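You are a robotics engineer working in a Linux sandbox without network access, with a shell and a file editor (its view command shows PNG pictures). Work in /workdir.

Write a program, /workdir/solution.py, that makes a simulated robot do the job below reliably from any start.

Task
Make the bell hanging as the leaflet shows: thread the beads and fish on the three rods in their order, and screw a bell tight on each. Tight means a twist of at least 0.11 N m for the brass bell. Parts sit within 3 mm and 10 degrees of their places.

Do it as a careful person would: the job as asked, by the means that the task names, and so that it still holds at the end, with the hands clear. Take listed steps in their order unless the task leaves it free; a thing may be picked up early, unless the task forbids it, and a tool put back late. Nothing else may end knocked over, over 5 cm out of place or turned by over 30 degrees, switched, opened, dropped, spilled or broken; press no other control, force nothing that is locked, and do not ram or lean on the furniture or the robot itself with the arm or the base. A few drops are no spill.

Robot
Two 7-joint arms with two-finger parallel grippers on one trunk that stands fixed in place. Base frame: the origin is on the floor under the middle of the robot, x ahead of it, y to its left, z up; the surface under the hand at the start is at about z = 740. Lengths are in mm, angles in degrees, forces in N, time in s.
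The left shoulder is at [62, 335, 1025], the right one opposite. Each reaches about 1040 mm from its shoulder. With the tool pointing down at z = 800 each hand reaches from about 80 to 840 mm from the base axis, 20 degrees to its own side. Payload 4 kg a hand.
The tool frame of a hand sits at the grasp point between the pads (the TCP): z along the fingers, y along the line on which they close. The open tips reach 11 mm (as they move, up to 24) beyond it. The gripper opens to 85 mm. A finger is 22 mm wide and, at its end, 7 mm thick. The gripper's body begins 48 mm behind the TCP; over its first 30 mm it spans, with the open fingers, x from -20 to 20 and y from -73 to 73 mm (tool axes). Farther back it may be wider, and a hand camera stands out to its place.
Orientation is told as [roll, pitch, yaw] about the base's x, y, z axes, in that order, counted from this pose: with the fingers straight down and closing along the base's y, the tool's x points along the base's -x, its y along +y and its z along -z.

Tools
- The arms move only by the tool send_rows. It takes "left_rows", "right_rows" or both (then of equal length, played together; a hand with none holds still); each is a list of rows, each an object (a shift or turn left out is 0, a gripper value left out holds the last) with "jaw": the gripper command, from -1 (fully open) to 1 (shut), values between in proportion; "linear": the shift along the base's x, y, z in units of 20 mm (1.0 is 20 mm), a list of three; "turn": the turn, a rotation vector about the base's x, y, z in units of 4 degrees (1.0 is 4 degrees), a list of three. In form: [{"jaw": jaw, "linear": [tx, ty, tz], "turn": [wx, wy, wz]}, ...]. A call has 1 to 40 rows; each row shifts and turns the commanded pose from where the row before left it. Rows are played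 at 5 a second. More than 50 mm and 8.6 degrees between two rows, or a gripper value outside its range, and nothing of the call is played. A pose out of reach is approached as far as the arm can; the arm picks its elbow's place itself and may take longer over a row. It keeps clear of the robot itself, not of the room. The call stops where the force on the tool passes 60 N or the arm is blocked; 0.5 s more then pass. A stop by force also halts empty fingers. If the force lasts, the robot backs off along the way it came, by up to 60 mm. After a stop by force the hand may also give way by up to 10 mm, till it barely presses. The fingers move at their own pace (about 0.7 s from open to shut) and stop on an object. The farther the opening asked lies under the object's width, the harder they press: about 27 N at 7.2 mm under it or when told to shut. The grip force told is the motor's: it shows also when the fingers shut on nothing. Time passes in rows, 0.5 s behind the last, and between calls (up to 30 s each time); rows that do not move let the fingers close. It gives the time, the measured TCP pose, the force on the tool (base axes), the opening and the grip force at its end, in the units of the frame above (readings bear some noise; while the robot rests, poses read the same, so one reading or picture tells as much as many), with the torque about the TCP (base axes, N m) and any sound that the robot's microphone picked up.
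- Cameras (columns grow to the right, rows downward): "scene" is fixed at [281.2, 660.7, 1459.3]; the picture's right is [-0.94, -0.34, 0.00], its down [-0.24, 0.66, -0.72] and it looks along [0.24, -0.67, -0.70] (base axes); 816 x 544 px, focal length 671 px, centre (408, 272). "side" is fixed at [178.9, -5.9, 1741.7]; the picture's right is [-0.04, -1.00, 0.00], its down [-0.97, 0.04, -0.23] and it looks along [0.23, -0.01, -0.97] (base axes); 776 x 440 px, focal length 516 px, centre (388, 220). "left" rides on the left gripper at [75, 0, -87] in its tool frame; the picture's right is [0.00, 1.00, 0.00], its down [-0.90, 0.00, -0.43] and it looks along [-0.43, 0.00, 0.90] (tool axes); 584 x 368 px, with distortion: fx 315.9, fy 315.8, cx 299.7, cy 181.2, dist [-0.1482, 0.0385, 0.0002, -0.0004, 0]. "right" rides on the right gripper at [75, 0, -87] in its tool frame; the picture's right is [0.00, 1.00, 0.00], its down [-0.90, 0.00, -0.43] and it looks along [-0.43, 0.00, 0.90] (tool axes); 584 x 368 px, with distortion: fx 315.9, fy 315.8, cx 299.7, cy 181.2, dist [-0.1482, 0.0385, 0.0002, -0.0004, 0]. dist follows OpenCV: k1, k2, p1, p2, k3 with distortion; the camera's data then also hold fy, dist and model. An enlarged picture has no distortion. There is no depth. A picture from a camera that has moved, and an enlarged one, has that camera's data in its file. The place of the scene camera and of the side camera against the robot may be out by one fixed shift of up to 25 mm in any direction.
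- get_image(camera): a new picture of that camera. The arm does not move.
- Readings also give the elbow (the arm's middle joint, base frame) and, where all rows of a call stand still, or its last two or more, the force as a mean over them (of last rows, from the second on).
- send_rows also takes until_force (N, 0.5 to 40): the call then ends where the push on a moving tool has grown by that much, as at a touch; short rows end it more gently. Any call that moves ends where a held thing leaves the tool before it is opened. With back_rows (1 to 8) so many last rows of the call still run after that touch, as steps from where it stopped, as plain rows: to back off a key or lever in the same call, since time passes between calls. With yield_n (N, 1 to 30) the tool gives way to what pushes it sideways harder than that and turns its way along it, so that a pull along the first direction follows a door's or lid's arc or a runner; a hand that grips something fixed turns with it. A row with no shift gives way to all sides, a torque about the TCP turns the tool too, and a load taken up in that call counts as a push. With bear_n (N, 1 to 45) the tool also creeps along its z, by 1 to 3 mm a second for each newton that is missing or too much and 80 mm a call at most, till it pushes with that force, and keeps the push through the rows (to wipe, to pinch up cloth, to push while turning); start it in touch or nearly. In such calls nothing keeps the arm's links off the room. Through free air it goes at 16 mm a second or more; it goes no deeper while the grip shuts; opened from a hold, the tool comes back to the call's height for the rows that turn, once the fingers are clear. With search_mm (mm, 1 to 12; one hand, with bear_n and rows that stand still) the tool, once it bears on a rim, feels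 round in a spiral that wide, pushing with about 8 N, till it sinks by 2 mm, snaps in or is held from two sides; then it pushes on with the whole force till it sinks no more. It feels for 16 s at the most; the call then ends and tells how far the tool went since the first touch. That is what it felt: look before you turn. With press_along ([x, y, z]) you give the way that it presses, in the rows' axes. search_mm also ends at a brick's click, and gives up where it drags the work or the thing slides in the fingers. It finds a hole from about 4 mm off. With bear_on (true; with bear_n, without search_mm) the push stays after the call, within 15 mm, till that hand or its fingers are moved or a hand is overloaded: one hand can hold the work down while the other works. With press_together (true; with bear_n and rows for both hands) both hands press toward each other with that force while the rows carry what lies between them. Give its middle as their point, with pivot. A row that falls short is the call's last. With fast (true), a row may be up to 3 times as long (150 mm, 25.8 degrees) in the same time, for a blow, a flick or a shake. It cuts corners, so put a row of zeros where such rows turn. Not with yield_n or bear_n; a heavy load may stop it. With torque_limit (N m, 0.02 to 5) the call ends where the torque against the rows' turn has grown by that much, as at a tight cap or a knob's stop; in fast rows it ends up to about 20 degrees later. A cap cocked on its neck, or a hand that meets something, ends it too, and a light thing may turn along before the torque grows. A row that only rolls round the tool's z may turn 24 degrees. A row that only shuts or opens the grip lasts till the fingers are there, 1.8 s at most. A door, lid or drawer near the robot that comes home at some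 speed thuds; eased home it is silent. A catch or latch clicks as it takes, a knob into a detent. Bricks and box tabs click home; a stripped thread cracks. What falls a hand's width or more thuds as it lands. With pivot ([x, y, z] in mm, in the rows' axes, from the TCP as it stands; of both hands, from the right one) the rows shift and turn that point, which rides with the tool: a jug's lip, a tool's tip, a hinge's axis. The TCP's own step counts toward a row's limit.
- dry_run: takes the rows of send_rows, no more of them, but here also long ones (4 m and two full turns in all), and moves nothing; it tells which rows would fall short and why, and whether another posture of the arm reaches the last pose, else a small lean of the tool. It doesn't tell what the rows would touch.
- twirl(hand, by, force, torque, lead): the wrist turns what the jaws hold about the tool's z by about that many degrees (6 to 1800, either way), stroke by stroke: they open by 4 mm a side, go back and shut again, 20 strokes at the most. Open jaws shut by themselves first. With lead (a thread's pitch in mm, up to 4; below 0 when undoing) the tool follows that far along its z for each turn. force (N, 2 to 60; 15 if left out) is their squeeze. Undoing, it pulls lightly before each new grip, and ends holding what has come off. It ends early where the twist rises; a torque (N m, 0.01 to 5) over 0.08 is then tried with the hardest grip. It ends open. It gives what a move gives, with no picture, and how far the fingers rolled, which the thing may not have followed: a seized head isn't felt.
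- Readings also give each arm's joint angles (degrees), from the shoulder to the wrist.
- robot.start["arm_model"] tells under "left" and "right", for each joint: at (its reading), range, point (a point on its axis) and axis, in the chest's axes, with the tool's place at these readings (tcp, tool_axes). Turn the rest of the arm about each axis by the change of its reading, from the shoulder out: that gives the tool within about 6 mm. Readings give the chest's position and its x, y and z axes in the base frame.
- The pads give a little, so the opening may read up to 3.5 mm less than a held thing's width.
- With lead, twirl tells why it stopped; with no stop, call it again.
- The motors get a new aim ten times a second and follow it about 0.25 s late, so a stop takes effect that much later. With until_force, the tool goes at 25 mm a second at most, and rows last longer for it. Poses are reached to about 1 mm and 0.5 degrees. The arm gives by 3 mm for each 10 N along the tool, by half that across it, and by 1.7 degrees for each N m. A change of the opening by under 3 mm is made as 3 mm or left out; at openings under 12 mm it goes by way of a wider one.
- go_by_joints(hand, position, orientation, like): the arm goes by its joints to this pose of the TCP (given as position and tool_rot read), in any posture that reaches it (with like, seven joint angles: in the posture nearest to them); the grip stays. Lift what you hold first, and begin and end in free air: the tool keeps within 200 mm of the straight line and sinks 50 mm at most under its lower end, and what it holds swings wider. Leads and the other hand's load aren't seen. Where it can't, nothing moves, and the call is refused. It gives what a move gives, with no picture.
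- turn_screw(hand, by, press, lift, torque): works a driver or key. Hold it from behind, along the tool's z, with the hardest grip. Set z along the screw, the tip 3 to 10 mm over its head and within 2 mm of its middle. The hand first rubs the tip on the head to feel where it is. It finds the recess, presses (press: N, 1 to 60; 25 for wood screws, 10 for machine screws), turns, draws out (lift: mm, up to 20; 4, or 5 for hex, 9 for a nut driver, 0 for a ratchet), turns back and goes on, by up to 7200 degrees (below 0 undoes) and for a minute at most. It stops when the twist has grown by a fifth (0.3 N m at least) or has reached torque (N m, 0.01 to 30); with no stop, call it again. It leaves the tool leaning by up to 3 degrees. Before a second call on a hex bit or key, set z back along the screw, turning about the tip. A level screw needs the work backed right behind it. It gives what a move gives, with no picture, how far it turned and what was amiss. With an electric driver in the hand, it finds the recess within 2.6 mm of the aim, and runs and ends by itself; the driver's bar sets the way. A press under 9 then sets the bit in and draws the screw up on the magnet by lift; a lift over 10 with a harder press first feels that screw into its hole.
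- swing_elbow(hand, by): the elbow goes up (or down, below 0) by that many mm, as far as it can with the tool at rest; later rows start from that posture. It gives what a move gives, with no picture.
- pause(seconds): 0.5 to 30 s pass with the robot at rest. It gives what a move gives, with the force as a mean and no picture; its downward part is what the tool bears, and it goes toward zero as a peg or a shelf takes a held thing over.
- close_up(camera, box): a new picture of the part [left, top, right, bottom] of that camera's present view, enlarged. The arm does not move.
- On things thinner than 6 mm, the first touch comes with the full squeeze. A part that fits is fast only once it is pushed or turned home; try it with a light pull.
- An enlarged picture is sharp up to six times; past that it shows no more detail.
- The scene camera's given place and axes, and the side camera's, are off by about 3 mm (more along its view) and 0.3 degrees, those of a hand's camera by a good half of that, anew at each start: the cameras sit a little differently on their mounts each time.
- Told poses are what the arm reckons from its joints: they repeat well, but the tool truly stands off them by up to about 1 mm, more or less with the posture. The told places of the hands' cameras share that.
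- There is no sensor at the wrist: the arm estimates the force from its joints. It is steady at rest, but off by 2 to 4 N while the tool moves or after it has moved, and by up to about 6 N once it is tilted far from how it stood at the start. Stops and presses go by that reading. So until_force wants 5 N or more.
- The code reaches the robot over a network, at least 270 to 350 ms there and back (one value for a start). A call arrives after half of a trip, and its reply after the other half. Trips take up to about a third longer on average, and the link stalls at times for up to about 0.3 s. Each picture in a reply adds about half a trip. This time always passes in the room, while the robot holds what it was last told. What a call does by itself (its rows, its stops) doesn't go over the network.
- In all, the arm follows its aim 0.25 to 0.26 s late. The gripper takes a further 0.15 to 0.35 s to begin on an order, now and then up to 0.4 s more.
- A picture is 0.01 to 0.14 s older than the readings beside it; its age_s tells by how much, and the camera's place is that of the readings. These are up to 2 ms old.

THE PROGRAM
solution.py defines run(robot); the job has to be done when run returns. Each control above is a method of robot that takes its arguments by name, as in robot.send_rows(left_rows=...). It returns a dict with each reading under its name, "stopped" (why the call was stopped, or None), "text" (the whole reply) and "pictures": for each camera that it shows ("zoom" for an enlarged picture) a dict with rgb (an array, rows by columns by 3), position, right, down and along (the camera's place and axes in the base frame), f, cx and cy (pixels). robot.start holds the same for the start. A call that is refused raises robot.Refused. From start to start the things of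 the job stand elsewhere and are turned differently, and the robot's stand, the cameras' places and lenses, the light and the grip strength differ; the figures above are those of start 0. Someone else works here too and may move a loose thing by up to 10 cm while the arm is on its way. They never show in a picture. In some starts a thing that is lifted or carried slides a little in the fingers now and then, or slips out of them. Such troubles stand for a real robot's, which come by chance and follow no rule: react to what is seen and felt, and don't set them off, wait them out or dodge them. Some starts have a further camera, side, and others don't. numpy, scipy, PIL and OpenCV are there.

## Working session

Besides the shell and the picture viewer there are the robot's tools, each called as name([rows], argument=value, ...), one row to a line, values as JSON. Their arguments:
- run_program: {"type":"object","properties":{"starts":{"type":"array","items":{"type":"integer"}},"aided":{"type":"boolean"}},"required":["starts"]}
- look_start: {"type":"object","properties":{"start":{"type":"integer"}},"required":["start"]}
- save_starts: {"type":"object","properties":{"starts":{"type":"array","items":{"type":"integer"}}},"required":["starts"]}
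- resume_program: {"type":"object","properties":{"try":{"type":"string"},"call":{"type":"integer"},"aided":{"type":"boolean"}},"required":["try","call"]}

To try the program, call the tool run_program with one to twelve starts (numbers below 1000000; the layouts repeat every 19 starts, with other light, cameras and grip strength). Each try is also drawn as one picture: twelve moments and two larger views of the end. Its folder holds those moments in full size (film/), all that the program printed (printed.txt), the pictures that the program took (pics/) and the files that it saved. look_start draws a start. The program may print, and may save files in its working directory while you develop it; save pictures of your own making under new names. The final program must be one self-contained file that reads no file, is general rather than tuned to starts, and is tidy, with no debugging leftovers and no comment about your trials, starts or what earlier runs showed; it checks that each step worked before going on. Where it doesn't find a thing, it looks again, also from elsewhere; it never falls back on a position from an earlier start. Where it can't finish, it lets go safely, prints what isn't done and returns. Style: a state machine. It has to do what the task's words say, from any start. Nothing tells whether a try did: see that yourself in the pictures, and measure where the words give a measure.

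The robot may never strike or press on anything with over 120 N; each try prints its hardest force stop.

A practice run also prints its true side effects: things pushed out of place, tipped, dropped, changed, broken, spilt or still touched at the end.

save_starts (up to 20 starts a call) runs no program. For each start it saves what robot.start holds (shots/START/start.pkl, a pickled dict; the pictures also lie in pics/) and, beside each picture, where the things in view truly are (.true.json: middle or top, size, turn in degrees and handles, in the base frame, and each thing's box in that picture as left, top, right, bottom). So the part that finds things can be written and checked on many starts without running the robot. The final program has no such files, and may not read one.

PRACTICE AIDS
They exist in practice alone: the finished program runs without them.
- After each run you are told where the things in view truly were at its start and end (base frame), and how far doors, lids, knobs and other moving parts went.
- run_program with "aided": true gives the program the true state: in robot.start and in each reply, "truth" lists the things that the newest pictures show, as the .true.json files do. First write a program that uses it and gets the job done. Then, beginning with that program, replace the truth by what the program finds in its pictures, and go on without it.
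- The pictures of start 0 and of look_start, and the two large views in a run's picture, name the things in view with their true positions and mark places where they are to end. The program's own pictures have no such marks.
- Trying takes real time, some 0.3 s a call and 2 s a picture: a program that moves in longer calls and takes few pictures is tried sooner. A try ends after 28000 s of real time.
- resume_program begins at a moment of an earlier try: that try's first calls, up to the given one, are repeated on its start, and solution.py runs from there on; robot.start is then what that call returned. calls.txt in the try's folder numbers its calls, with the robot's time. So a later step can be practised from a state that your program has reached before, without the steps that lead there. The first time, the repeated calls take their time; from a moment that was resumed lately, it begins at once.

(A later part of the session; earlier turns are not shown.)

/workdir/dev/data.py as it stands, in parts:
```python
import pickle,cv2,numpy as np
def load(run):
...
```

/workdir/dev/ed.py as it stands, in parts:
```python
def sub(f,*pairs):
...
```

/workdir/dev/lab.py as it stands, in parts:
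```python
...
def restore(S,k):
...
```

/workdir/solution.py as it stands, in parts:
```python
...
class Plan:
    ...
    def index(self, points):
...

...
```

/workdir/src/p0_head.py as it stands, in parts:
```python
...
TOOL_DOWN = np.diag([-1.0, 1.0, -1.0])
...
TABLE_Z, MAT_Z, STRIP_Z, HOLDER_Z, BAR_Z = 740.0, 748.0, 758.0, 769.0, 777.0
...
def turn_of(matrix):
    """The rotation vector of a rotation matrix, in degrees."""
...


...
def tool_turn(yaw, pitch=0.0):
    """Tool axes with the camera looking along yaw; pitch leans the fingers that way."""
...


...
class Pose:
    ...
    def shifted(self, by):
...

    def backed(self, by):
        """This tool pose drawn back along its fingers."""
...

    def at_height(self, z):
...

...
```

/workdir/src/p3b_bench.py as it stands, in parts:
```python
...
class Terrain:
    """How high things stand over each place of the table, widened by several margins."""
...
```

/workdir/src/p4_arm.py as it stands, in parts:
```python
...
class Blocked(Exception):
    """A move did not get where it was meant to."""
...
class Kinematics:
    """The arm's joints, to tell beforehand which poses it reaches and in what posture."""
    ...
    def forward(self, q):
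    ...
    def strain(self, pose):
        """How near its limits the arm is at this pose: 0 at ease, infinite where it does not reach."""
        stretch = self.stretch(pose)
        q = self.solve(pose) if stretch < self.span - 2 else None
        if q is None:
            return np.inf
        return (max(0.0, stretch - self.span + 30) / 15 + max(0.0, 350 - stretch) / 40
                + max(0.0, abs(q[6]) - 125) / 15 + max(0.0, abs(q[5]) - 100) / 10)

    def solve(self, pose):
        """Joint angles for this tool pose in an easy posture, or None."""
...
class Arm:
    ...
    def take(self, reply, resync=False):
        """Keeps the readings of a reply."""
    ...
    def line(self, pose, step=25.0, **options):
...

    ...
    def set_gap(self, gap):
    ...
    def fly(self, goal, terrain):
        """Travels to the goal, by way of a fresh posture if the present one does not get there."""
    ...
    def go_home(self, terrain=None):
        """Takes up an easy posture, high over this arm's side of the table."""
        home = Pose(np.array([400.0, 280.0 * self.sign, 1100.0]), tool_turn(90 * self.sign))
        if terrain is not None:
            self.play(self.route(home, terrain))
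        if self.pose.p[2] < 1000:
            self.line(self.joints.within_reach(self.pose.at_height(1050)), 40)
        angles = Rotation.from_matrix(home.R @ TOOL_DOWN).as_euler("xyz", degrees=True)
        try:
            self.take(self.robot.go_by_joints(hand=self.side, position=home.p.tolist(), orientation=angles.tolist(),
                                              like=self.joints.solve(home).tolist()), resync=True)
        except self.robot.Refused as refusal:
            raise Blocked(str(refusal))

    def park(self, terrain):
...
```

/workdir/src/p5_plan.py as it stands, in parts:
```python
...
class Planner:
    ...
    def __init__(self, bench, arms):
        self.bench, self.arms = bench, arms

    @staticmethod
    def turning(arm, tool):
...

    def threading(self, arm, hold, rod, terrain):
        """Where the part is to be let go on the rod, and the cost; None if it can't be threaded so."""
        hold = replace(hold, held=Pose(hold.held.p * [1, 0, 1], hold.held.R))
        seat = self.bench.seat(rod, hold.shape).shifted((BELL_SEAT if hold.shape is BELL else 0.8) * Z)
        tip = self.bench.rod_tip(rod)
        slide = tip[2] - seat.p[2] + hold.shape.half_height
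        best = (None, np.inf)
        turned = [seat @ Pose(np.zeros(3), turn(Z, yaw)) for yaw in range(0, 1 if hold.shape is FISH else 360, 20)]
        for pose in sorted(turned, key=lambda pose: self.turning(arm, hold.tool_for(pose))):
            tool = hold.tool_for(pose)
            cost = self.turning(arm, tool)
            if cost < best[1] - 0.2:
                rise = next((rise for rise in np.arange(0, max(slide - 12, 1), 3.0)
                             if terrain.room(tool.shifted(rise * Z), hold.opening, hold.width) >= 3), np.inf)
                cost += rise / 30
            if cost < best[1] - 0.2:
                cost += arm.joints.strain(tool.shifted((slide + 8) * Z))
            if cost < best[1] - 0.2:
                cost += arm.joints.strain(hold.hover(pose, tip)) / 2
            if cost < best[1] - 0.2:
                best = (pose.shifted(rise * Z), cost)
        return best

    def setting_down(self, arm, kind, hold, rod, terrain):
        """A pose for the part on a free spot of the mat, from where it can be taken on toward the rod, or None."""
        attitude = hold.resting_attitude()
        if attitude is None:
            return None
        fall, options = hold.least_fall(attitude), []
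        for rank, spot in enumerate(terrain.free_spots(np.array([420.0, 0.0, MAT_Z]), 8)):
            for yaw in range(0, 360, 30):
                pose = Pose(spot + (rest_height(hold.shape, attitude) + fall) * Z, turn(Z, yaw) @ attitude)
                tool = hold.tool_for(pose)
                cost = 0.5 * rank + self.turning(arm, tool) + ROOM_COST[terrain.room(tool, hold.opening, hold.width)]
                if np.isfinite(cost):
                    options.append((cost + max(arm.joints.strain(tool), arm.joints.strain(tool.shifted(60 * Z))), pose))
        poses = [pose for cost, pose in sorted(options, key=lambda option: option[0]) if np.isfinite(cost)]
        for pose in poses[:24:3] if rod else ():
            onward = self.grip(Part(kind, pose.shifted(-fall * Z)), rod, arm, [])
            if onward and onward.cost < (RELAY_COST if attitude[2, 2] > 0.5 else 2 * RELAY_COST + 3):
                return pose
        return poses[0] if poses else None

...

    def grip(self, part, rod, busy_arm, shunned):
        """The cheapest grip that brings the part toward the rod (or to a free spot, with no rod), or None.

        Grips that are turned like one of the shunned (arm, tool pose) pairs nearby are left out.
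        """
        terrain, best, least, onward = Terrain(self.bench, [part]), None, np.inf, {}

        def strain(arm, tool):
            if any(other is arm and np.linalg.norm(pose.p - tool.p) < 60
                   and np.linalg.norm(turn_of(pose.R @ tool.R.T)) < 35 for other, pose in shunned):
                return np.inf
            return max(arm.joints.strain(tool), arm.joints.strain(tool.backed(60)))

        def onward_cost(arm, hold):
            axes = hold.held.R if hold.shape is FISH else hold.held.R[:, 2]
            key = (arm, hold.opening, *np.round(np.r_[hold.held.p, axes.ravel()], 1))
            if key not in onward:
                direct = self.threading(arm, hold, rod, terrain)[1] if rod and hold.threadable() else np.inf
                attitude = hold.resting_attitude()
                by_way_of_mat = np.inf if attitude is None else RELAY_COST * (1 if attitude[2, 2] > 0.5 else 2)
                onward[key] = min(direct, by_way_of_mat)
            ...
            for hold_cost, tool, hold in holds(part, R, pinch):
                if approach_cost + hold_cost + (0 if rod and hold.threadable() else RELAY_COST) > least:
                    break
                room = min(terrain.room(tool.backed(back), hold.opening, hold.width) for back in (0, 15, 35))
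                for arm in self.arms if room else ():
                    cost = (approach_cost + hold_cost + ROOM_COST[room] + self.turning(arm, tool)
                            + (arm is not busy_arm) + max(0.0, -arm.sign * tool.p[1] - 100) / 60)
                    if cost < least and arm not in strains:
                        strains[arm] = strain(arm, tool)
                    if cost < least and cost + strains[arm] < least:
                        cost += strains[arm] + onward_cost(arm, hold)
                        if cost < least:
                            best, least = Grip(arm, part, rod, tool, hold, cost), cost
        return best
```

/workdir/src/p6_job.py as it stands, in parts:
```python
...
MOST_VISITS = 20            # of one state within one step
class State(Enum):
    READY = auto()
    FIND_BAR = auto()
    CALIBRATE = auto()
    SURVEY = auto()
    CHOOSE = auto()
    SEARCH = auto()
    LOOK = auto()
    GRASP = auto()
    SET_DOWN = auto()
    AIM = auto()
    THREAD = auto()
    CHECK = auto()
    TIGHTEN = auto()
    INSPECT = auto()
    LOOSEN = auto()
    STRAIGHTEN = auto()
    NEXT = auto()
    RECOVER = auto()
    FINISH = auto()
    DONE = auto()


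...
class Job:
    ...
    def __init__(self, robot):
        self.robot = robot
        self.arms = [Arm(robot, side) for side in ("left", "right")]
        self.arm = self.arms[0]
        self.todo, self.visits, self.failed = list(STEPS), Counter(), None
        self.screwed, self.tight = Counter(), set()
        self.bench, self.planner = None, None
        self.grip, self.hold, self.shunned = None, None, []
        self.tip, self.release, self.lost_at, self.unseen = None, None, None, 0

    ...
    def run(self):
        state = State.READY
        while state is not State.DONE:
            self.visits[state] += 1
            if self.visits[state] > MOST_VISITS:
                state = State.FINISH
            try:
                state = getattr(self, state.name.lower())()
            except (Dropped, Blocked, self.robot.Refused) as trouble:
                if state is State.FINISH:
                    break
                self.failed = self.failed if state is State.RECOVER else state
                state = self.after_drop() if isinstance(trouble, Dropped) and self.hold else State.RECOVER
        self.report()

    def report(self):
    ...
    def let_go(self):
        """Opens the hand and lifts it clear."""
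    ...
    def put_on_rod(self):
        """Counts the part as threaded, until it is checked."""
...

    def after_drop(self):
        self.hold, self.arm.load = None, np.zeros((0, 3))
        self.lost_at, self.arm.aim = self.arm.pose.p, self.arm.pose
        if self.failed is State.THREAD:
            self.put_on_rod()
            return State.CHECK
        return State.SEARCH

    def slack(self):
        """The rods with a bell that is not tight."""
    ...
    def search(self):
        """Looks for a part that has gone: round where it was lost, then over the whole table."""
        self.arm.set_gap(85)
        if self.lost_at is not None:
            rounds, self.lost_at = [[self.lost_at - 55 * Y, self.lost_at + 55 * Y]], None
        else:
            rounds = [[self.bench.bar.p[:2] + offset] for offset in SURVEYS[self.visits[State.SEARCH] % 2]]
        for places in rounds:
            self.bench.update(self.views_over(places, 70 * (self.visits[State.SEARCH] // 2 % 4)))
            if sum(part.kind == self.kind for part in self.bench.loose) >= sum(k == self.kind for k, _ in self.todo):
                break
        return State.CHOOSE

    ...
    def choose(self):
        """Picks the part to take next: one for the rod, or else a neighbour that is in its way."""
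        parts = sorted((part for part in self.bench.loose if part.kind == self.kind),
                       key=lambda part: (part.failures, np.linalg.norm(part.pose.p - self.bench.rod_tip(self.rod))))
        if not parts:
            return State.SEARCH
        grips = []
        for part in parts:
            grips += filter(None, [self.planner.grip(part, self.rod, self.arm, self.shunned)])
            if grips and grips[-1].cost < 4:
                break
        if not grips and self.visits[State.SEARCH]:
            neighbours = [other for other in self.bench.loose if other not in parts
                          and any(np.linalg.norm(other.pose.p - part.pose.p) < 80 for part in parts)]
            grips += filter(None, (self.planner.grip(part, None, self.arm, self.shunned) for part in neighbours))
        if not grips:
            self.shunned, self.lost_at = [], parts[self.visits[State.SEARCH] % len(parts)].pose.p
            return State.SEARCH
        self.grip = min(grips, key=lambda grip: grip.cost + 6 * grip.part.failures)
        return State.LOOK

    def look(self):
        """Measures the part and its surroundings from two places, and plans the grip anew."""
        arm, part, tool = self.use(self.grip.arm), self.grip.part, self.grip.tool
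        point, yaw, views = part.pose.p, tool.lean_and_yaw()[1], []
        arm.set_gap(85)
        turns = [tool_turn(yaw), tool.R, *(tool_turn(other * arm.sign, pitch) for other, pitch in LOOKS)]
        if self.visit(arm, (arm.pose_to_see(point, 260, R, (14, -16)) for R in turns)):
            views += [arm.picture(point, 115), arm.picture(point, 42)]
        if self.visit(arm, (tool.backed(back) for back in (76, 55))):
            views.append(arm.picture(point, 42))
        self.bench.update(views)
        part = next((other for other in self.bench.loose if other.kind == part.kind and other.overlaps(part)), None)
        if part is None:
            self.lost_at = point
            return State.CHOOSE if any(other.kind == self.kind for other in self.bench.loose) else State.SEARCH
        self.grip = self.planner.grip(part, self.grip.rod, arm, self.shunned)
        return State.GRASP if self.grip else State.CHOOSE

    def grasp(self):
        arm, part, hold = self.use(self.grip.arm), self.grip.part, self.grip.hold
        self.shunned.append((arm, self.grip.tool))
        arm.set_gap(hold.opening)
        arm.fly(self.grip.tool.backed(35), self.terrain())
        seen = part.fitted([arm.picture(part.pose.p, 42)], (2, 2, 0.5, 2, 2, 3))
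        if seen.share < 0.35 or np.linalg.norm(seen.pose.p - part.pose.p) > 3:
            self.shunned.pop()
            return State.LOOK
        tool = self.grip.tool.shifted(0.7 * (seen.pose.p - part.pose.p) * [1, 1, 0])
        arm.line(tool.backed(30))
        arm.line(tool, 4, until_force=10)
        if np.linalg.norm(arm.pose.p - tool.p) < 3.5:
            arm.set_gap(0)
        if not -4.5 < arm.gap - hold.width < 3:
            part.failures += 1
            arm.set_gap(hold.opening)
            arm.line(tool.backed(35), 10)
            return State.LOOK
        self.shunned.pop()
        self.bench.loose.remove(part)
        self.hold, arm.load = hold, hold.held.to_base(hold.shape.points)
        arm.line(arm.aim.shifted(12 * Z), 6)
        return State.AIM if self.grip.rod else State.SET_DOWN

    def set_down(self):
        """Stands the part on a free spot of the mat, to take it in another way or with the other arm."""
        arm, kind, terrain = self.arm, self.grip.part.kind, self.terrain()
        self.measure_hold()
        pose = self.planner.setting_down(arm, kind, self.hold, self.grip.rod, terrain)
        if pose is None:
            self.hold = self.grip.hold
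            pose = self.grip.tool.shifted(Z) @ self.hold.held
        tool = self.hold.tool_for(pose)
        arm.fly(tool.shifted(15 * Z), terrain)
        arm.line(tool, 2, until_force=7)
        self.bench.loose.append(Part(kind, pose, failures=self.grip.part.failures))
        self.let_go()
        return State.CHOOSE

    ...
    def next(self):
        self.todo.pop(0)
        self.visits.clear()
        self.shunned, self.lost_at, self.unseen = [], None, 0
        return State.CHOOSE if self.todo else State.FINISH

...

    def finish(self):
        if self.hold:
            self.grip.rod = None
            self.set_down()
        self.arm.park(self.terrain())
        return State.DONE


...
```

```bash
cd /workdir && python - <<'P'
import pickle
s=pickle.load(open('shots/0/start.pkl','rb'))
src=open('src/p0_head.py').read()+"\n\n"+open('src/p4_arm.py').read()
src+=f"\nMODEL={s['arm_model']!r}\n"
src+='''
np.set_printoptions(precision=0, suppress=True, linewidth=200)
def run(robot):
    st=dict(robot.start); st["arm_model"]=MODEL
    K=Kinematics(st,"left")
    q=np.array(st["left_joint angles"])
    home = Pose(np.array([400.0, 280.0, 1100.0]), tool_turn(90))
    goal=K.solve(home); print(q,goal)
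    def go(qs,like=True):
        pose=K.forward(qs)[0]
        angles = Rotation.from_matrix(pose.R @ TOOL_DOWN).as_euler("xyz", degrees=True)
        try:
            r=robot.go_by_joints(hand="left",position=pose.p.tolist(),orientation=angles.tolist(),like=qs.tolist())
            print("to",qs,pose.p,pose.R[:,2]*100,"got",np.array(r["left_joint angles"]),np.array(r["left_position"]),r["stopped"],r["t"],r["left_finger_gap"])
        except robot.Refused as e: print("to",qs,pose.p,"REFUSED",e)
    print("heights",[K.forward(x)[0].p for x in np.linspace(q,goal,9)])
    for qs in np.linspace(q,goal,4)[1:]: go(qs)
'''
open('solution.py','w').write(src)
P
```

```text
(no output)
```

resume_program(try="020_start82", call=406)

```text
start 82: the program ran to its end; ended at 709 s after 3 calls; force stops 0; side effects: bh fish is still touched; picture: runs/021_start82/film.png
truly, at the start (base frame, mm): red barrel bead middle [305.0, -66.0, 756.0], turned -15.0 degrees; green fish middle [395.0, 355.0, 762.0], turned -180.0 degrees; yellow barrel bead middle [346.0, 123.0, 756.0], turned 82.0 degrees; yellow barrel bead middle [347.0, -26.0, 756.0], turned -20.0 degrees; orange fish middle [258.0, 299.0, 762.0], turned 83.0 degrees; white barrel bead middle [415.0, -59.0, 756.0], turned -70.0 degrees; blue fish middle [604.0, 343.0, 747.0], turned -52.0 degrees; red barrel bead middle [365.0, 221.0, 756.0], turned -88.0 degrees; red barrel bead middle [534.0, -67.0, 756.0], turned -136.0 degrees; green fish middle [292.0, 187.0, 762.0], turned 139.0 degrees; yellow barrel bead middle [377.0, 445.0, 756.0], turned 95.0 degrees; brass bell middle [400.0, -105.0, 768.0], turned 89.0 degrees; brass bell middle [326.0, -138.0, 768.0], turned -1.0 degrees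; brass bell middle [260.0, -39.0, 768.0], turned 4.0 degrees; bell peg strip middle [415.0, -180.0, 757.0], turned -90.0 degrees; hanging bar middle [450.0, 110.0, 825.0], turned -90.0 degrees
truly, at the end (base frame, mm): red barrel bead middle [305.0, -66.0, 756.0], turned -15.0 degrees; green fish middle [451.0, 14.0, 808.0], turned -90.0 degrees; yellow barrel bead middle [450.0, 110.0, 785.0], turned 78.0 degrees; yellow barrel bead middle [450.0, 200.0, 831.0], turned -32.0 degrees; orange fish middle [451.0, 104.0, 808.0], turned -90.0 degrees; white barrel bead middle [450.0, 110.0, 831.0], turned -72.0 degrees; blue fish middle [669.0, 14.0, 1137.0], turned 45.0 degrees; red barrel bead middle [450.0, 200.0, 785.0], turned -73.0 degrees; red barrel bead middle [451.0, 20.0, 785.0], turned -131.0 degrees; green fish middle [450.0, 194.0, 808.0], turned -92.0 degrees; yellow barrel bead middle [450.0, 20.0, 831.0], turned 107.0 degrees; brass bell middle [400.0, -105.0, 768.0], turned 89.0 degrees; brass bell middle [326.0, -138.0, 768.0], turned -1.0 degrees; brass bell middle [260.0, -39.0, 768.0], turned 4.0 degrees; bell hanging leaflet middle [736.0, 123.0, 873.0], turned -88.0 degrees; hanging bar middle [450.0, 110.0, 825.0], turned -90.0 degrees
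[ -24.   63. -122.   97. -126. -117.  176.] [-12.   5. -22.  92.   2.  84.  80.]
heights [array([ 391.,  231., 1043.]), array([ 500.,  133., 1043.]), array([ 609.,   63., 1096.]), array([ 664.,    1., 1175.]), array([ 653.,  -54., 1226.]), array([ 602.,  -75., 1211.]), array([ 545.,  -24., 1148.]), array([ 487.,  107., 1094.]), array([ 400.,  280., 1100.])]
to [-20.  44. -88.  95. -83. -50. 144.] [ 653.   22. 1149.] [ 77. -38. -52.] got [-20.  41. -85.  96. -85. -47. 143.] [ 653.   22. 1149.] None 708.2 57.2
to [-16.  25. -55.  93. -41.  17. 112.] [ 583.  -68. 1193.] REFUSED it found no way there; nothing moved
to [-12.   5. -22.  92.   2.  84.  80.] [ 400.  280. 1100.] REFUSED it found no way there; nothing moved
```

```bash
cd /workdir && python - <<'P'
src=open('solution.py').read()
i=src.index('    print("heights"')
src=src[:i]+'''
    def cur(): return np.array(robot.pause(seconds=0.5)["left_joint angles"])
    go(np.linspace(q,goal,4)[1])
    for d6 in (25,15,15,20,30,30):
        c=cur(); c[5]+=d6; go(c)
    for d5 in (30,30,30):
        c=cur(); c[4]+=d5; go(c)
    go(goal)
'''
open('solution.py','w').write(src)
P
```

```text
(no output)
```

resume_program(try="020_start82", call=406)

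```text
start 82: the program ran to its end; ended at 747 s after 20 calls; force stops 0; side effects: bh fish is still touched; picture: runs/022_start82/film.png
truly, at the start (base frame, mm): red barrel bead middle [305.0, -66.0, 756.0], turned -15.0 degrees; green fish middle [395.0, 355.0, 762.0], turned -180.0 degrees; yellow barrel bead middle [346.0, 123.0, 756.0], turned 82.0 degrees; yellow barrel bead middle [347.0, -26.0, 756.0], turned -20.0 degrees; orange fish middle [258.0, 299.0, 762.0], turned 83.0 degrees; white barrel bead middle [415.0, -59.0, 756.0], turned -70.0 degrees; blue fish middle [604.0, 343.0, 747.0], turned -52.0 degrees; red barrel bead middle [365.0, 221.0, 756.0], turned -88.0 degrees; red barrel bead middle [534.0, -67.0, 756.0], turned -136.0 degrees; green fish middle [292.0, 187.0, 762.0], turned 139.0 degrees; yellow barrel bead middle [377.0, 445.0, 756.0], turned 95.0 degrees; brass bell middle [400.0, -105.0, 768.0], turned 89.0 degrees; brass bell middle [326.0, -138.0, 768.0], turned -1.0 degrees; brass bell middle [260.0, -39.0, 768.0], turned 4.0 degrees; bell peg strip middle [415.0, -180.0, 757.0], turned -90.0 degrees; hanging bar middle [450.0, 110.0, 825.0], turned -90.0 degrees
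truly, at the end (base frame, mm): red barrel bead middle [305.0, -66.0, 756.0], turned -15.0 degrees; green fish middle [451.0, 14.0, 808.0], turned -90.0 degrees; yellow barrel bead middle [450.0, 110.0, 785.0], turned 78.0 degrees; yellow barrel bead middle [450.0, 200.0, 831.0], turned -32.0 degrees; orange fish middle [451.0, 104.0, 808.0], turned -90.0 degrees; white barrel bead middle [450.0, 110.0, 831.0], turned -72.0 degrees; blue fish middle [399.0, 280.0, 1079.0], turned -1.0 degrees; red barrel bead middle [450.0, 200.0, 785.0], turned -73.0 degrees; red barrel bead middle [451.0, 20.0, 785.0], turned -131.0 degrees; green fish middle [450.0, 194.0, 808.0], turned -92.0 degrees; yellow barrel bead middle [450.0, 20.0, 831.0], turned 107.0 degrees; brass bell middle [400.0, -105.0, 768.0], turned 89.0 degrees; brass bell middle [326.0, -138.0, 768.0], turned -1.0 degrees; brass bell middle [260.0, -39.0, 768.0], turned 4.0 degrees; fish peg strip middle [415.0, 310.0, 763.0], turned -90.0 degrees; hanging bar middle [450.0, 110.0, 825.0], turned -90.0 degrees
[ -24.   63. -122.   97. -126. -117.  176.] [-12.   5. -22.  92.   2.  84.  80.]
to [-20.  44. -88.  95. -83. -50. 144.] [ 653.   22. 1149.] [ 77. -38. -52.] got [-20.  41. -85.  95. -85. -47. 143.] [ 654.   22. 1149.] None 708.1 57.2
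to [-20.  41. -85.  95. -85. -22. 143.] [ 600.  -87. 1205.] [ 59. -73. -34.] got [-20.  39. -82.  95. -87. -20. 143.] [ 599.  -87. 1205.] None 711.9 57.2
to [-20.  39. -82.  95. -87.  -5. 143.] [ 550. -134. 1248.] [ 43. -88. -20.] got [-20.  40. -84.  95. -83.  -6. 140.] [ 550. -134. 1248.] None 714.9 57.2
to [-20.  40. -83.  95. -86.  10. 143.] [ 491. -161. 1295.] [ 24. -97.  -5.] got [-20.  40. -83.  95. -87.  10. 143.] [ 491. -161. 1295.] None 718.2 57.2
to [-20.  40. -83.  95. -86.  30. 143.] [ 405. -167. 1360.] [ -4. -99.  16.] got [-20.  39. -82.  95. -88.  31. 144.] [ 405. -167. 1361.] None 721.6 57.2
to [-20.  39. -82.  95. -88.  61. 144.] [ 283. -107. 1444.] [-43. -79.  43.] got [-20.  38. -81.  95. -88.  61. 144.] [ 284. -107. 1444.] None 725.4 57.2
to [-20.  38. -81.  95. -88.  91. 144.] [ 196.   19. 1492.] [-71. -39.  59.] got [-20.  38. -81.  95. -88.  91. 144.] [ 196.   19. 1492.] None 729.3 57.2
to [-20.  38. -81.  95. -58.  91. 144.] [ 133.   18. 1345.] [-91. -39.  11.] got [-20.  38. -81.  95. -58.  91. 143.] [ 133.   18. 1345.] None 733.1 57.2
to [-20.  38. -81.  95. -28.  91. 143.] [ 145.   52. 1189.] [-88. -28. -39.] got [-20.  39. -83.  95. -27.  91. 142.] [ 145.   51. 1189.] None 737.1 57.2
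to [-20.  39. -83.  95.   3.  90. 142.] [ 230.  106. 1066.] [-60. -10. -79.] got [-20.  40. -83.  95.   3.  90. 142.] [ 230.  106. 1066.] None 741.0 57.2
to [-12.   5. -22.  92.   2.  84.  80.] [ 400.  280. 1100.] [  -0.    0. -100.] got [-10.   5. -21.  92.   2.  84.  79.] [ 400.  279. 1100.] None 746.5 57.2
```

```bash
cd /workdir && python - <<'P'
src=open('solution.py').read()
i=src.index('    def cur()')
src=src[:i]+'''
    for qs in np.linspace(q,goal,int(np.abs(goal-q).max()/25)+2)[1:]: go(qs)
    for qs in np.linspace(goal,q,int(np.abs(goal-q).max()/25)+2)[1:-1]: go(qs)
    for qs in np.linspace(q,goal,int(np.abs(goal-q).max()/40)+2)[1:]: go(qs)
'''
open('solution.py','w').write(src)
P
```

```text
(no output)
```

resume_program(try="020_start82", call=406)

```text
start 82: the program ran to its end; ended at 757 s after 23 calls; force stops 0; side effects: bh fish is still touched; picture: runs/023_start82/film.png
truly, at the start (base frame, mm): red barrel bead middle [305.0, -66.0, 756.0], turned -15.0 degrees; green fish middle [395.0, 355.0, 762.0], turned -180.0 degrees; yellow barrel bead middle [346.0, 123.0, 756.0], turned 82.0 degrees; yellow barrel bead middle [347.0, -26.0, 756.0], turned -20.0 degrees; orange fish middle [258.0, 299.0, 762.0], turned 83.0 degrees; white barrel bead middle [415.0, -59.0, 756.0], turned -70.0 degrees; blue fish middle [604.0, 343.0, 747.0], turned -52.0 degrees; red barrel bead middle [365.0, 221.0, 756.0], turned -88.0 degrees; red barrel bead middle [534.0, -67.0, 756.0], turned -136.0 degrees; green fish middle [292.0, 187.0, 762.0], turned 139.0 degrees; yellow barrel bead middle [377.0, 445.0, 756.0], turned 95.0 degrees; brass bell middle [400.0, -105.0, 768.0], turned 89.0 degrees; brass bell middle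 [326.0, -138.0, 768.0], turned -1.0 degrees; brass bell middle [260.0, -39.0, 768.0], turned 4.0 degrees; bell peg strip middle [415.0, -180.0, 757.0], turned -90.0 degrees; hanging bar middle [450.0, 110.0, 825.0], turned -90.0 degrees
truly, at the end (base frame, mm): red barrel bead middle [305.0, -66.0, 756.0], turned -15.0 degrees; green fish middle [451.0, 14.0, 808.0], turned -90.0 degrees; yellow barrel bead middle [450.0, 110.0, 785.0], turned 78.0 degrees; yellow barrel bead middle [450.0, 200.0, 831.0], turned -32.0 degrees; orange fish middle [451.0, 104.0, 808.0], turned -90.0 degrees; white barrel bead middle [450.0, 110.0, 831.0], turned -72.0 degrees; blue fish middle [399.0, 280.0, 1079.0], turned -1.0 degrees; red barrel bead middle [450.0, 200.0, 785.0], turned -73.0 degrees; red barrel bead middle [451.0, 20.0, 785.0], turned -131.0 degrees; green fish middle [450.0, 194.0, 808.0], turned -92.0 degrees; yellow barrel bead middle [450.0, 20.0, 831.0], turned 107.0 degrees; brass bell middle [400.0, -105.0, 768.0], turned 89.0 degrees; brass bell middle [326.0, -138.0, 768.0], turned -1.0 degrees; brass bell middle [260.0, -39.0, 768.0], turned 4.0 degrees; fish peg strip middle [415.0, 310.0, 763.0], turned -90.0 degrees; hanging bar middle [450.0, 110.0, 825.0], turned -90.0 degrees
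2
to [-13.  12. -33.  92. -12.  61.  90.] [ 479.  126. 1091.] [ 18. -37. -91.] got [-14.  12. -35.  92. -11.  61.  89.] [ 480.  126. 1091.] None 721.1 57.2
to [-12.   5. -22.  92.   2.  84.  80.] [ 400.  280. 1100.] [  -0.    0. -100.] got [-14.   5. -24.  92.   2.  84.  80.] [ 400.  280. 1100.] None 723.2 57.2
to [-13.  12. -33.  92. -12.  61.  90.] [ 479.  126. 1091.] [ 18. -37. -91.] got [-11.  12. -30.  92. -13.  62.  91.] [ 480.  126. 1091.] None 725.4 57.2
to [-14.  18. -44.  93. -26.  39. 101.] [ 533.   -2. 1133.] [ 32. -66. -68.] got [-15.  18. -45.  93. -26.  39. 101.] [ 533.   -1. 1133.] None 727.5 57.2
to [-16.  25. -55.  93. -41.  17. 112.] [ 583.  -68. 1193.] [ 47. -78. -41.] got [-17.  25. -57.  93. -38.  16. 109.] [ 583.  -68. 1193.] None 729.7 57.2
to [-17.  31. -66.  94. -55.  -6. 122.] [ 633.  -70. 1228.] [ 64. -72. -26.] got [-17.  31. -66.  94. -52.  -6. 120.] [ 633.  -71. 1227.] None 731.9 57.2
to [-19.  37. -77.  95. -69. -28. 133.] [ 665.  -32. 1210.] [ 77. -56. -30.] got [-17.  34. -71.  95. -68. -23. 128.] [ 664.  -31. 1209.] None 733.8 57.2
to [-20.  44. -88.  95. -83. -50. 144.] [ 653.   22. 1149.] [ 77. -38. -52.] got [-20.  41. -85.  96. -85. -47. 143.] [ 653.   22. 1149.] None 736.0 57.2
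to [-22.  50. -99.  96. -97. -73. 154.] [ 588.   77. 1080.] [ 58. -24. -78.] got [-22.  49. -97.  96. -99. -70. 155.] [ 588.   78. 1080.] None 738.1 57.2
to [ -23.   57. -111.   97. -111.  -95.  165.] [ 487.  143. 1041.] [ 27. -11. -96.] got [ -24.   55. -109.   97. -113.  -93.  166.] [ 487.  142. 1041.] None 740.3 57.2
to [ -22.   54. -105.   96. -104.  -84.  160.] [ 540.  108. 1055.] [ 43. -17. -88.] got [ -22.   53. -104.   96. -105.  -83.  160.] [ 539.  108. 1055.] None 741.8 57.2
to [-20.  44. -88.  95. -83. -50. 144.] [ 653.   22. 1149.] [ 77. -38. -52.] got [-20.  41. -85.  95. -86. -47. 144.] [ 653.   21. 1150.] None 744.6 57.2
to [-18.  34. -72.  94. -62. -17. 128.] [ 653.  -54. 1226.] [ 72. -64. -25.] got [-16.  32. -67.  94. -58. -14. 121.] [ 653.  -54. 1226.] None 748.1 57.2
to [-16.  25. -55.  93. -41.  17. 112.] [ 583.  -68. 1193.] [ 47. -78. -41.] got [-16.  25. -55.  93. -41.  17. 112.] [ 583.  -68. 1193.] None 750.9 57.2
to [-14.  15. -38.  92. -19.  50.  96.] [ 508.   56. 1107.] [ 25. -53. -81.] got [-15.  15. -40.  92. -18.  50.  95.] [ 508.   56. 1107.] None 753.8 57.2
to [-12.   5. -22.  92.   2.  84.  80.] [ 400.  280. 1100.] [  -0.    0. -100.] got [-14.   5. -24.  92.   2.  84.  80.] [ 399.  280. 1100.] None 756.5 57.2
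```

```bash
cd /workdir && cp /tmp/sol_020.py solution.py; grep -h "stop twirl" runs/020_start{91,96}/log.txt | cut -c1-260 | head -14; echo; grep -h -i -E "heard|sound" runs/020_*/log.txt | cut -c1-260 | head; echo; for r in 93 94; do grep -B3 -A8 "thread -> AIM" runs/020_start$r/log.txt | cut -c1-200; done
```

```text
    stop twirl #531 None [550.3 151.2 878.3] [ -0.7  -0.2 129.8] 27.3 [ 1.6 -0.3  0.4] {'fingers rolled': 500.0, 'strokes': 5} 
    stop twirl #532 None [550.5 150.9 877.6] [  0.7  -0.3 -10.4] 143.6 [ 2.  -1.1  0.6] {'fingers rolled': 500.0, 'strokes': 4} 
    stop twirl #533 the twist at the wrist rose to the torque asked for [550.4 150.9 878.3] [ -1.    0.  129.5] 23.7 [1.9 0.  2.5] {'fingers rolled': 443.0, 'strokes': 5} 
    stop twirl #585 None [551.  -28.4 877.7] [  0.4   0.1 129.7] -77.8 [0.6 1.5 0.5] {'fingers rolled': 500.0, 'strokes': 4} 
    stop twirl #586 None [550.5 -28.9 876.5] [  0.9  -0.2 170. ] -41.7 [-0.7  1.6 -0.4] {'fingers rolled': 500.0, 'strokes': 5} 
    stop twirl #587 the twist at the wrist rose to the torque asked for [550.7 -29.1 875.9] [  0.6   0.7 127.9] -77.8 [-0.2  0.6 -0.8] {'fingers rolled': 436.0, 'strokes': 5} 
    stop twirl #642 None [550.5  62.4 922.4] [ -0.7   0.3 130. ] 12.7 [ 2.8 -1.4  1.6] {'fingers rolled': 500.0, 'strokes': 5} 
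    stop twirl #643 None [550.2  64.  922.3] [-0.8 -0.9 -9.8] 138.2 [ 2.  -2.2  0.9] {'fingers rolled': 500.0, 'strokes': 4} 
    stop twirl #645 the twist at the wrist rose to the torque asked for [550.8  62.  922.1] [ -0.6   0.  127.7] 17.8 [ 1.1 -1.5  0.3] {'fingers rolled': 444.0, 'strokes': 5} 
    stop twirl #475 None [700.1  99.9 878.2] [ -0.1   0.2 130.1] 23.7 [ 2.   0.  -1.3] {'fingers rolled': 500.0, 'strokes': 5} 
    stop twirl #476 None [699.7 100.  877.3] [ -0.6   0.3 -10. ] 161.5 [ 2.3  0.8 -0.8] {'fingers rolled': 500.0, 'strokes': 4} 
    stop twirl #477 the twist at the wrist rose to the torque asked for [700.1 100.6 876.7] [  0.8   0.7 135. ] 24.3 [1.  1.7 0.1] {'fingers rolled': 441.0, 'strokes': 5} 
    stop twirl #529 None [699.9 -79.4 877.6] [  0.1  -0.5 130.2] -69.5 [ 0.9 -1.9 -0.4] {'fingers rolled': 500.0, 'strokes': 4} 
    stop twirl #530 None [700.3 -79.8 877.9] [ -0.6  -0.5 170. ] -30.6 [ 0.6 -0.8  0.6] {'fingers rolled': 500.0, 'strokes': 5} 


    settle calls 2 err(tool) [ 0.8 -0.1 -0.7] aim [-0.5  0.   0.3] turn [-0.4  0.3  0. ]
    descent STOP depth 0.7 lat(tool) [ 0.1 -0.7] F [ 1.1 -0.1  1.4]
    hold v54 gap 14.0 held [-3.6 -2.1 24.9] d [-0.2 -0.9 -2.1] dturn [ 0.4 29.3  1.6] slant 2 sh 0.73 | true d=[ 1.7 -0.6 -0.4] yaw -93.0 tilt 28
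    !! thread -> AIM
AIM #225 t=395 
    hold v56 gap 14.0 held [-3.  -2.2 23.6] d [ 0.6 -0.2 -1.4] dturn [ 0.6 -2.5  0.2] slant 1 sh 0.73 | true d=[ 2.1 -1.   0.4] yaw -90.0 tilt 2
    rod middle [452.3  59.7 894.2] d [-0.2  0.1  0.2]
THREAD #229 t=398 
    settle calls 3 err(tool) [0.2 0.  0.2] aim [-0.  -1.1 -0.3] turn [ 0.2 -0.1 -0.1]
    descent ok depth 8.9 lat(tool) [0.2 0. ] F [ 1.3 -0.4 -0.6]
    descent ok depth 83.2 lat(tool) [0.2 0.2] F [0.8 0.1 0.5]
CHECK #237 t=416 
    settle calls 3 err(tool) [ 0.3 -0.5  0.5] aim [ 0.6 -0.7  0.6] turn [ 0.  -0.2  0. ]
    descent STOP depth 2.0 lat(tool) [ 0.2 -0.7] F [-1.3 -1.5 -0.1]
    hold v26 gap 20.3 held [ 0.1  0.  20.3] d [-0.1 -0.1  0. ] dturn [-0.3 -0.1 -0. ] slant 0 sh 0.86 | true d=[-0.  -0.1  0.3] yaw -44.0 tilt 1
    !! thread -> AIM
AIM #103 t=204 
    hold v28 gap 20.3 held [ 0.1  0.  20.3] d [-0.  0.  0.] dturn [-0.2  0.2  0. ] slant 1 sh 0.88 | true d=[-0.1  0.3  0.7] yaw -44.0 tilt 1
    rod left [500.3 200.4 847.8] d [ 0.1  0.1 -0.2]
THREAD #107 t=207 
    settle calls 1 err(tool) [-0.3  0.3  0.9] aim [0. 0. 0.] turn [-0.2  0.2 -0.1]
    descent ok depth 8.5 lat(tool) [-0.5 -0.3] F [-1.9 -0.6 -1.5]
    descent ok depth 70.3 lat(tool) [-0.1  0.1] F [-1.8 -0.9 -1.1]
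CHECK #113 t=219 
```

```bash
cd /workdir && cat dev/ed.py && python - <<'P'
import sys; sys.path.insert(0,'dev')
from ed import *
sub('src/p4_arm.py',
'''        angles = Rotation.from_matrix(home.R @ TOOL_DOWN).as_euler("xyz", degrees=True)
        try:
            self.take(self.robot.go_by_joints(hand=self.side, position=home.p.tolist(), orientation=angles.tolist(),
                                              like=self.joints.solve(home).tolist()), resync=True)
        except self.robot.Refused as refusal:
            raise Blocked(str(refusal))
''',
'''        easy = self.joints.solve(home)
        if not self.turn_joints(easy):      # a flipped wrist comes round only in small stages
            for q in np.linspace(self.q, easy, 10)[1:-1]:
                self.turn_joints(q)
            if not self.turn_joints(easy):
                raise Blocked("no way to an easy posture")

    def turn_joints(self, q):
        """Goes by the joints to this posture, with the hand kept high; tells whether the robot found a way."""
        pose = self.joints.forward(q)[0]
        angles = Rotation.from_matrix(pose.R @ TOOL_DOWN).as_euler("xyz", degrees=True)
        try:
            reply = self.robot.go_by_joints(hand=self.side, position=np.maximum(pose.p, [-np.inf, -np.inf, 1040]).tolist(),
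                                            orientation=angles.tolist(), like=q.tolist())
        except self.robot.Refused:
            return False
        return not self.take(reply, resync=True)

    def drifted(self):
        """Whether the arm has worked itself into a posture far from the easy one for its pose."""
        easy = self.joints.solve(self.pose)
        return easy is not None and np.abs(self.q - easy)[3:].max() > 60
''',
'''+ max(0.0, abs(q[6]) - 125) / 15 + max(0.0, abs(q[5]) - 100) / 10)''',
'''+ max(0.0, abs(q[6]) - 125) / 15 + max(0.0, abs(q[5]) - 100) / 10 + max(0.0, 15 - q[5]) / 20)''')
P
python - <<'P'
import sys; sys.path.insert(0,'/workdir/dev')
from lab import *
np.set_printoptions(precision=0, suppress=True, linewidth=200)
for d in sorted(glob.glob('/workdir/runs/0[12][90]_*')):
    try: S=pickle.load(open(d+'/snaps.pkl','rb'))
    except Exception: continue
    k=int(d.split('start')[-1]); out=[]
    for s in S:
        if s['state']=='look':
            b,arms=restore(s,k); a=[a for a in arms if a.side==s['arm']][0]
            e=a.joints.solve(a.pose)
            out.append(-1 if e is None else int(np.abs(a.q-e)[3:].max()))
    print(d[-11:],out)
P
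```

```text
def sub(f,*pairs):
    f='/workdir/'+f; s=open(f).read()
    for a,b in zip(pairs[::2],pairs[1::2]):
        assert s.count(a)==1,(f,s.count(a),a)
        s=s.replace(a,b)
    open(f,'w').write(s)
def cut(f,start,end,new):
    f='/workdir/'+f; s=open(f).read(); i=s.index(start); j=s.index(end,i) if end else len(s)
    open(f,'w').write(s[:i]+new+s[j:])
019_start63 [2, 21, 25, 30, 47, 12, 16, 30, 20]
019_start64 [2, 16, 21, 2, 4, 5, 31, 25, 5, 6, 6, 6, 9, 6, 6, 2, 1]
019_start66 [7, 8, 8, 10, 27, 2, 4, 10, 3, 5, 2, 0, 0, 4]
019_start68 [8, 11, 0, 2, 0, 8, 1, 4, 0, 10, 39, 28, 0, 0]
019_start70 [10, 19, 13, 11, 7, 0, 12, 7, 0, 4, 7, 35, 31, 1, 2]
019_start71 [6, 12, 8, 12, 12, 6, 2, 10, 6, 12, 11, 9, 14, 23, 42, 8, 19, 8, 10, 12, 11, 0, 1]
019_start77 [13, 10, 16, 3, 11, 8, 3, 8, 15, 3, 28, 14, 3, 2]
019_start78 [10, 19, 15, 13, 24, 11, 10, 18, 14, 11, 3, 5, 0, 3, 7]
020_start82 [2, 22, 26, 31, 45, 39, 71, 45, 51, 58, 187]
020_start85 [7, 5, 8, 8, 4, 5, 28, 34, 22, 19, 16, 17, 11, 8, 1, 4, 27]
020_start88 [7, 14, 15, 17, 17, 15, 4, 14, 82, 25, 21, 21, 3, 24, 26, 0, 4]
020_start89 [10, 19, 13, 10, 7, 1, 3, 5, 2, 4, 20, 20, 1, 2]
020_start91 [6, 6, 19, 28, 32, 1, 12, 14, 43, 18, 39, 39, 44, 43, 41, 1, 1]
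020_start93 [10, 18, 17, 16, 9, 10, 13, 7, 3, 20, 44, 9, 0, 3, 2, 8]
020_start94 [1, 13, 5, 6, 43, 14, 18, 27, 21, 21, 26, 22, 1, 0]
020_start96 [17, 15, 1, 3, 21, 32, 6, 1, 5, 36, 12, 20, 0, 3]
```

```bash
cd /workdir && python - <<'P'
import sys; sys.path.insert(0,'dev')
from ed import *
sub('src/p4_arm.py','[3:].max() > 60','[3:].max() > 35',
'''        pose = self.joints.forward(q)[0]
        angles = Rotation.from_matrix(pose.R @ TOOL_DOWN).as_euler("xyz", degrees=True)
        try:
            reply = self.robot.go_by_joints(hand=self.side, position=np.maximum(pose.p, [-np.inf, -np.inf, 1040]).tolist(),
''','''        pose = self.joints.forward(q)[0]
        angles = Rotation.from_matrix(pose.R @ TOOL_DOWN).as_euler("xyz", degrees=True)
        try:
            reply = self.robot.go_by_joints(hand=self.side, position=pose.at_height(max(pose.p[2], 1040)).p.tolist(),
''')
sub('src/p5_plan.py',
'''    def threading(self, arm, hold, rod, terrain):''',
'''    def strain(self, arm, tool):
        """The arm's strain at this pose and on the last of the way there; infinite near a shunned pose."""
        if any(other is arm and np.linalg.norm(pose.p - tool.p) < 60
               and np.linalg.norm(turn_of(pose.R @ tool.R.T)) < 35 for other, pose in self.shunned):
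            return np.inf
        return max(arm.joints.strain(tool), arm.joints.strain(tool.backed(60)))

    def threading(self, arm, hold, rod, terrain):''',
'''        self.bench, self.arms = bench, arms
''','''        self.bench, self.arms = bench, arms
        self.shunned = []        # arms, each with a tool pose at which a grip or a move has failed
''',
'''options.append((cost + max(arm.joints.strain(tool), arm.joints.strain(tool.shifted(60 * Z))), pose))''',
'''options.append((cost + self.strain(arm, tool), pose))''',
'rod, arm, [])','rod, arm)',
'''    def grip(self, part, rod, busy_arm, shunned):
        """The cheapest grip that brings the part toward the rod (or to a free spot, with no rod), or None.

        Grips that are turned like one of the shunned (arm, tool pose) pairs nearby are left out.
        """
        terrain, best, least, onward = Terrain(self.bench, [part]), None, np.inf, {}

        def strain(arm, tool):
            if any(other is arm and np.linalg.norm(pose.p - tool.p) < 60
                   and np.linalg.norm(turn_of(pose.R @ tool.R.T)) < 35 for other, pose in shunned):
                return np.inf
            return max(arm.joints.strain(tool), arm.joints.strain(tool.backed(60)))
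''','''    def grip(self, part, rod, busy_arm):
        """The cheapest grip that brings the part toward the rod (or to a free spot, with no rod), or None."""
        terrain, best, least, onward = Terrain(self.bench, [part]), None, np.inf, {}
''',
'strains[arm] = strain(arm, tool)','strains[arm] = self.strain(arm, tool)')
sub('src/p6_job.py',
'self.grip, self.hold, self.shunned = None, None, []','self.grip, self.hold = None, None',
'self.planner.grip(part, self.rod, self.arm, self.shunned)','self.planner.grip(part, self.rod, self.arm)',
'self.planner.grip(part, None, self.arm, self.shunned)','self.planner.grip(part, None, self.arm)',
'''            self.shunned, self.lost_at = [], parts[self.visits[State.SEARCH] % len(parts)].pose.p
''','''            self.planner.shunned, self.lost_at = [], parts[self.visits[State.SEARCH] % len(parts)].pose.p
''',
'self.planner.grip(part, self.grip.rod, arm, self.shunned)','self.planner.grip(part, self.grip.rod, arm)',
'''        arm.set_gap(85)
        turns = [tool_turn(yaw), tool.R,''','''        arm.set_gap(85)
        if arm.drifted():
            arm.go_home(self.terrain())
        turns = [tool_turn(yaw), tool.R,''',
'self.shunned.append((arm, self.grip.tool))','self.planner.shunned.append((arm, self.grip.tool))',
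'''            self.shunned.pop()
            return State.LOOK''','''            self.planner.shunned.pop()
            return State.LOOK''',
'''        self.shunned.pop()
        self.bench.loose.remove(part)''','''        self.planner.shunned.pop()
        self.bench.loose.remove(part)''',
'''        arm.fly(tool.shifted(15 * Z), terrain)
        arm.line(tool, 2, until_force=7)
''','''        self.planner.shunned.append((arm, tool))
        arm.fly(tool.shifted(15 * Z), terrain)
        self.planner.shunned.pop()
        arm.line(tool, 2, until_force=7)
''',
'self.shunned, self.lost_at, self.unseen = [], None, 0','self.planner.shunned, self.lost_at, self.unseen = [], None, 0',
'''    RECOVER = auto()
''','''    RECOVER = auto()
    GIVE_UP = auto()
''',
'''            self.visits[state] += 1
            if self.visits[state] > MOST_VISITS:
                state = State.FINISH
            try:
                state = getattr(self, state.name.lower())()
            except (Dropped, Blocked, self.robot.Refused) as trouble:
                if state is State.FINISH:
                    break
                self.failed = self.failed if state is State.RECOVER else state
                state = self.after_drop() if isinstance(trouble, Dropped) and self.hold else State.RECOVER
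        self.report()
''','''            if self.visits[state] >= MOST_VISITS:
                state = State.GIVE_UP
            self.visits[state] += 1
            try:
                state = getattr(self, state.name.lower())()
            except (Dropped, Blocked, self.robot.Refused) as trouble:
                state = self.after_trouble(state, trouble)
        self.report()

    def after_trouble(self, state, trouble):
        """The state that follows when a move of this one has failed."""
        dropped = isinstance(trouble, Dropped) and self.hold
        if dropped:
            self.hold, self.arm.load = None, np.zeros((0, 3))
            self.lost_at, self.arm.aim = self.arm.pose.p, self.arm.pose
        if state in (State.GIVE_UP, State.FINISH):
            return state if self.visits[state] < 3 else State.DONE
        if dropped and state is State.THREAD:
            self.put_on_rod()
            return State.CHECK
        if state is not State.RECOVER:
            self.failed = state
        return State.SEARCH if dropped else State.RECOVER
''',
'''    def after_drop(self):
        self.hold, self.arm.load = None, np.zeros((0, 3))
        self.lost_at, self.arm.aim = self.arm.pose.p, self.arm.pose
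        if self.failed is State.THREAD:
            self.put_on_rod()
            return State.CHECK
        return State.SEARCH

''','',
'''    def finish(self):
        if self.hold:
            self.grip.rod = None
            self.set_down()
        self.arm.park(self.terrain())
''','''    def give_up(self):
        """Puts down what the hand holds: on a free spot, or failing that, straight below."""
        if self.hold and self.visits[State.GIVE_UP] == 1:
            self.grip.rod = None
            self.set_down()
        elif self.hold:
            self.arm.line(self.arm.pose.at_height(TABLE_Z), 4, until_force=7)
            self.let_go()
        return State.FINISH

    def finish(self):
        self.arm.park(self.terrain())
''')
P
grep -n "shunned" src/*.py dev/*.py /tmp/t2[01].py | cut -c1-150; cat /tmp/t20.py
```

```text
src/p5_plan.py:126:        self.shunned = []        # arms, each with a tool pose at which a grip or a move has failed
src/p5_plan.py:134:        """The arm's strain at this pose and on the last of the way there; infinite near a shunned pose."""
src/p5_plan.py:136:               and np.linalg.norm(turn_of(pose.R @ tool.R.T)) < 35 for other, pose in self.shunned):
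src/p6_job.py:299:            self.planner.shunned, self.lost_at = [], parts[self.visits[State.SEARCH] % len(parts)].pose.p
src/p6_job.py:326:        self.planner.shunned.append((arm, self.grip.tool))
src/p6_job.py:331:            self.planner.shunned.pop()
src/p6_job.py:343:        self.planner.shunned.pop()
src/p6_job.py:358:        self.planner.shunned.append((arm, tool))
src/p6_job.py:360:        self.planner.shunned.pop()
src/p6_job.py:479:        self.planner.shunned, self.lost_at, self.unseen = [], None, 0
exec(open('/workdir/dev/lab.py').read())
rng=np.random.default_rng(int(sys.argv[1])); N=int(sys.argv[2]); kinds=sys.argv[3].split(',')
runs=[r for r in sorted(glob.glob('runs/01[89]_*')) if '59' not in r]
res=Counter(); fails=[]; T=[]
for it in range(N):
    r=runs[it%len(runs)]; k=int(r.split('start')[1]); S=pickle.load(open(r+'/snaps.pkl','rb'))
    s=next(s for s in S if s['state']=='choose'); b,arms=restore(s,k); b.loose=[]
    T0=Terrain(b); kind=kinds[it%len(kinds)]; shape=KINDS[kind][0]
    while True:
        p=b.mat.to_base([rng.uniform(-200,260),rng.uniform(-380,380),0]); yaw=turn(Z,rng.uniform(0,360))
        R=yaw@(np.eye(3) if rng.random()<.35 else turn(X,90 if shape is not BELL else 68 if rng.random()<.5 else 88))
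        lev=b.level_at(p); part=Part(kind,Pose(np.r_[p[:2],lev+rest_height(shape,R)],R)); pts=part.points()
        h=T0.bare[T0.plan.index(pts)]; near=T0.heights[5][T0.plan.index(pts)]
        if h.max()<lev+.5 and T0.bare[T0.plan.index(p)]>lev-.5 and near.max()>lev+3 and p[0]>215: break
    b.loose=[part]; pl=Planner(b,arms); t0=time.time(); g=pl.grip(part,'middle',arms[0],[]); T.append(time.time()-t0)
    key=(shape.name,'stand' if R[2,2]>.9 else 'lie'); res[key+(g is not None,)]+=1
    if g is None: fails.append((r,part.kind,(part.pose.p,part.pose.R))); print(key,k,b.mat.to_local(part.pose.p),lev,round(heading(yaw[:,0])),'leaf',round(b.leaflet.to_local(part.pose.p)[2]))
print(sorted(res.items()),np.mean(T),max(T)); pickle.dump(fails,open(f'/tmp/fails{sys.argv[1]}.pkl','wb'))
```

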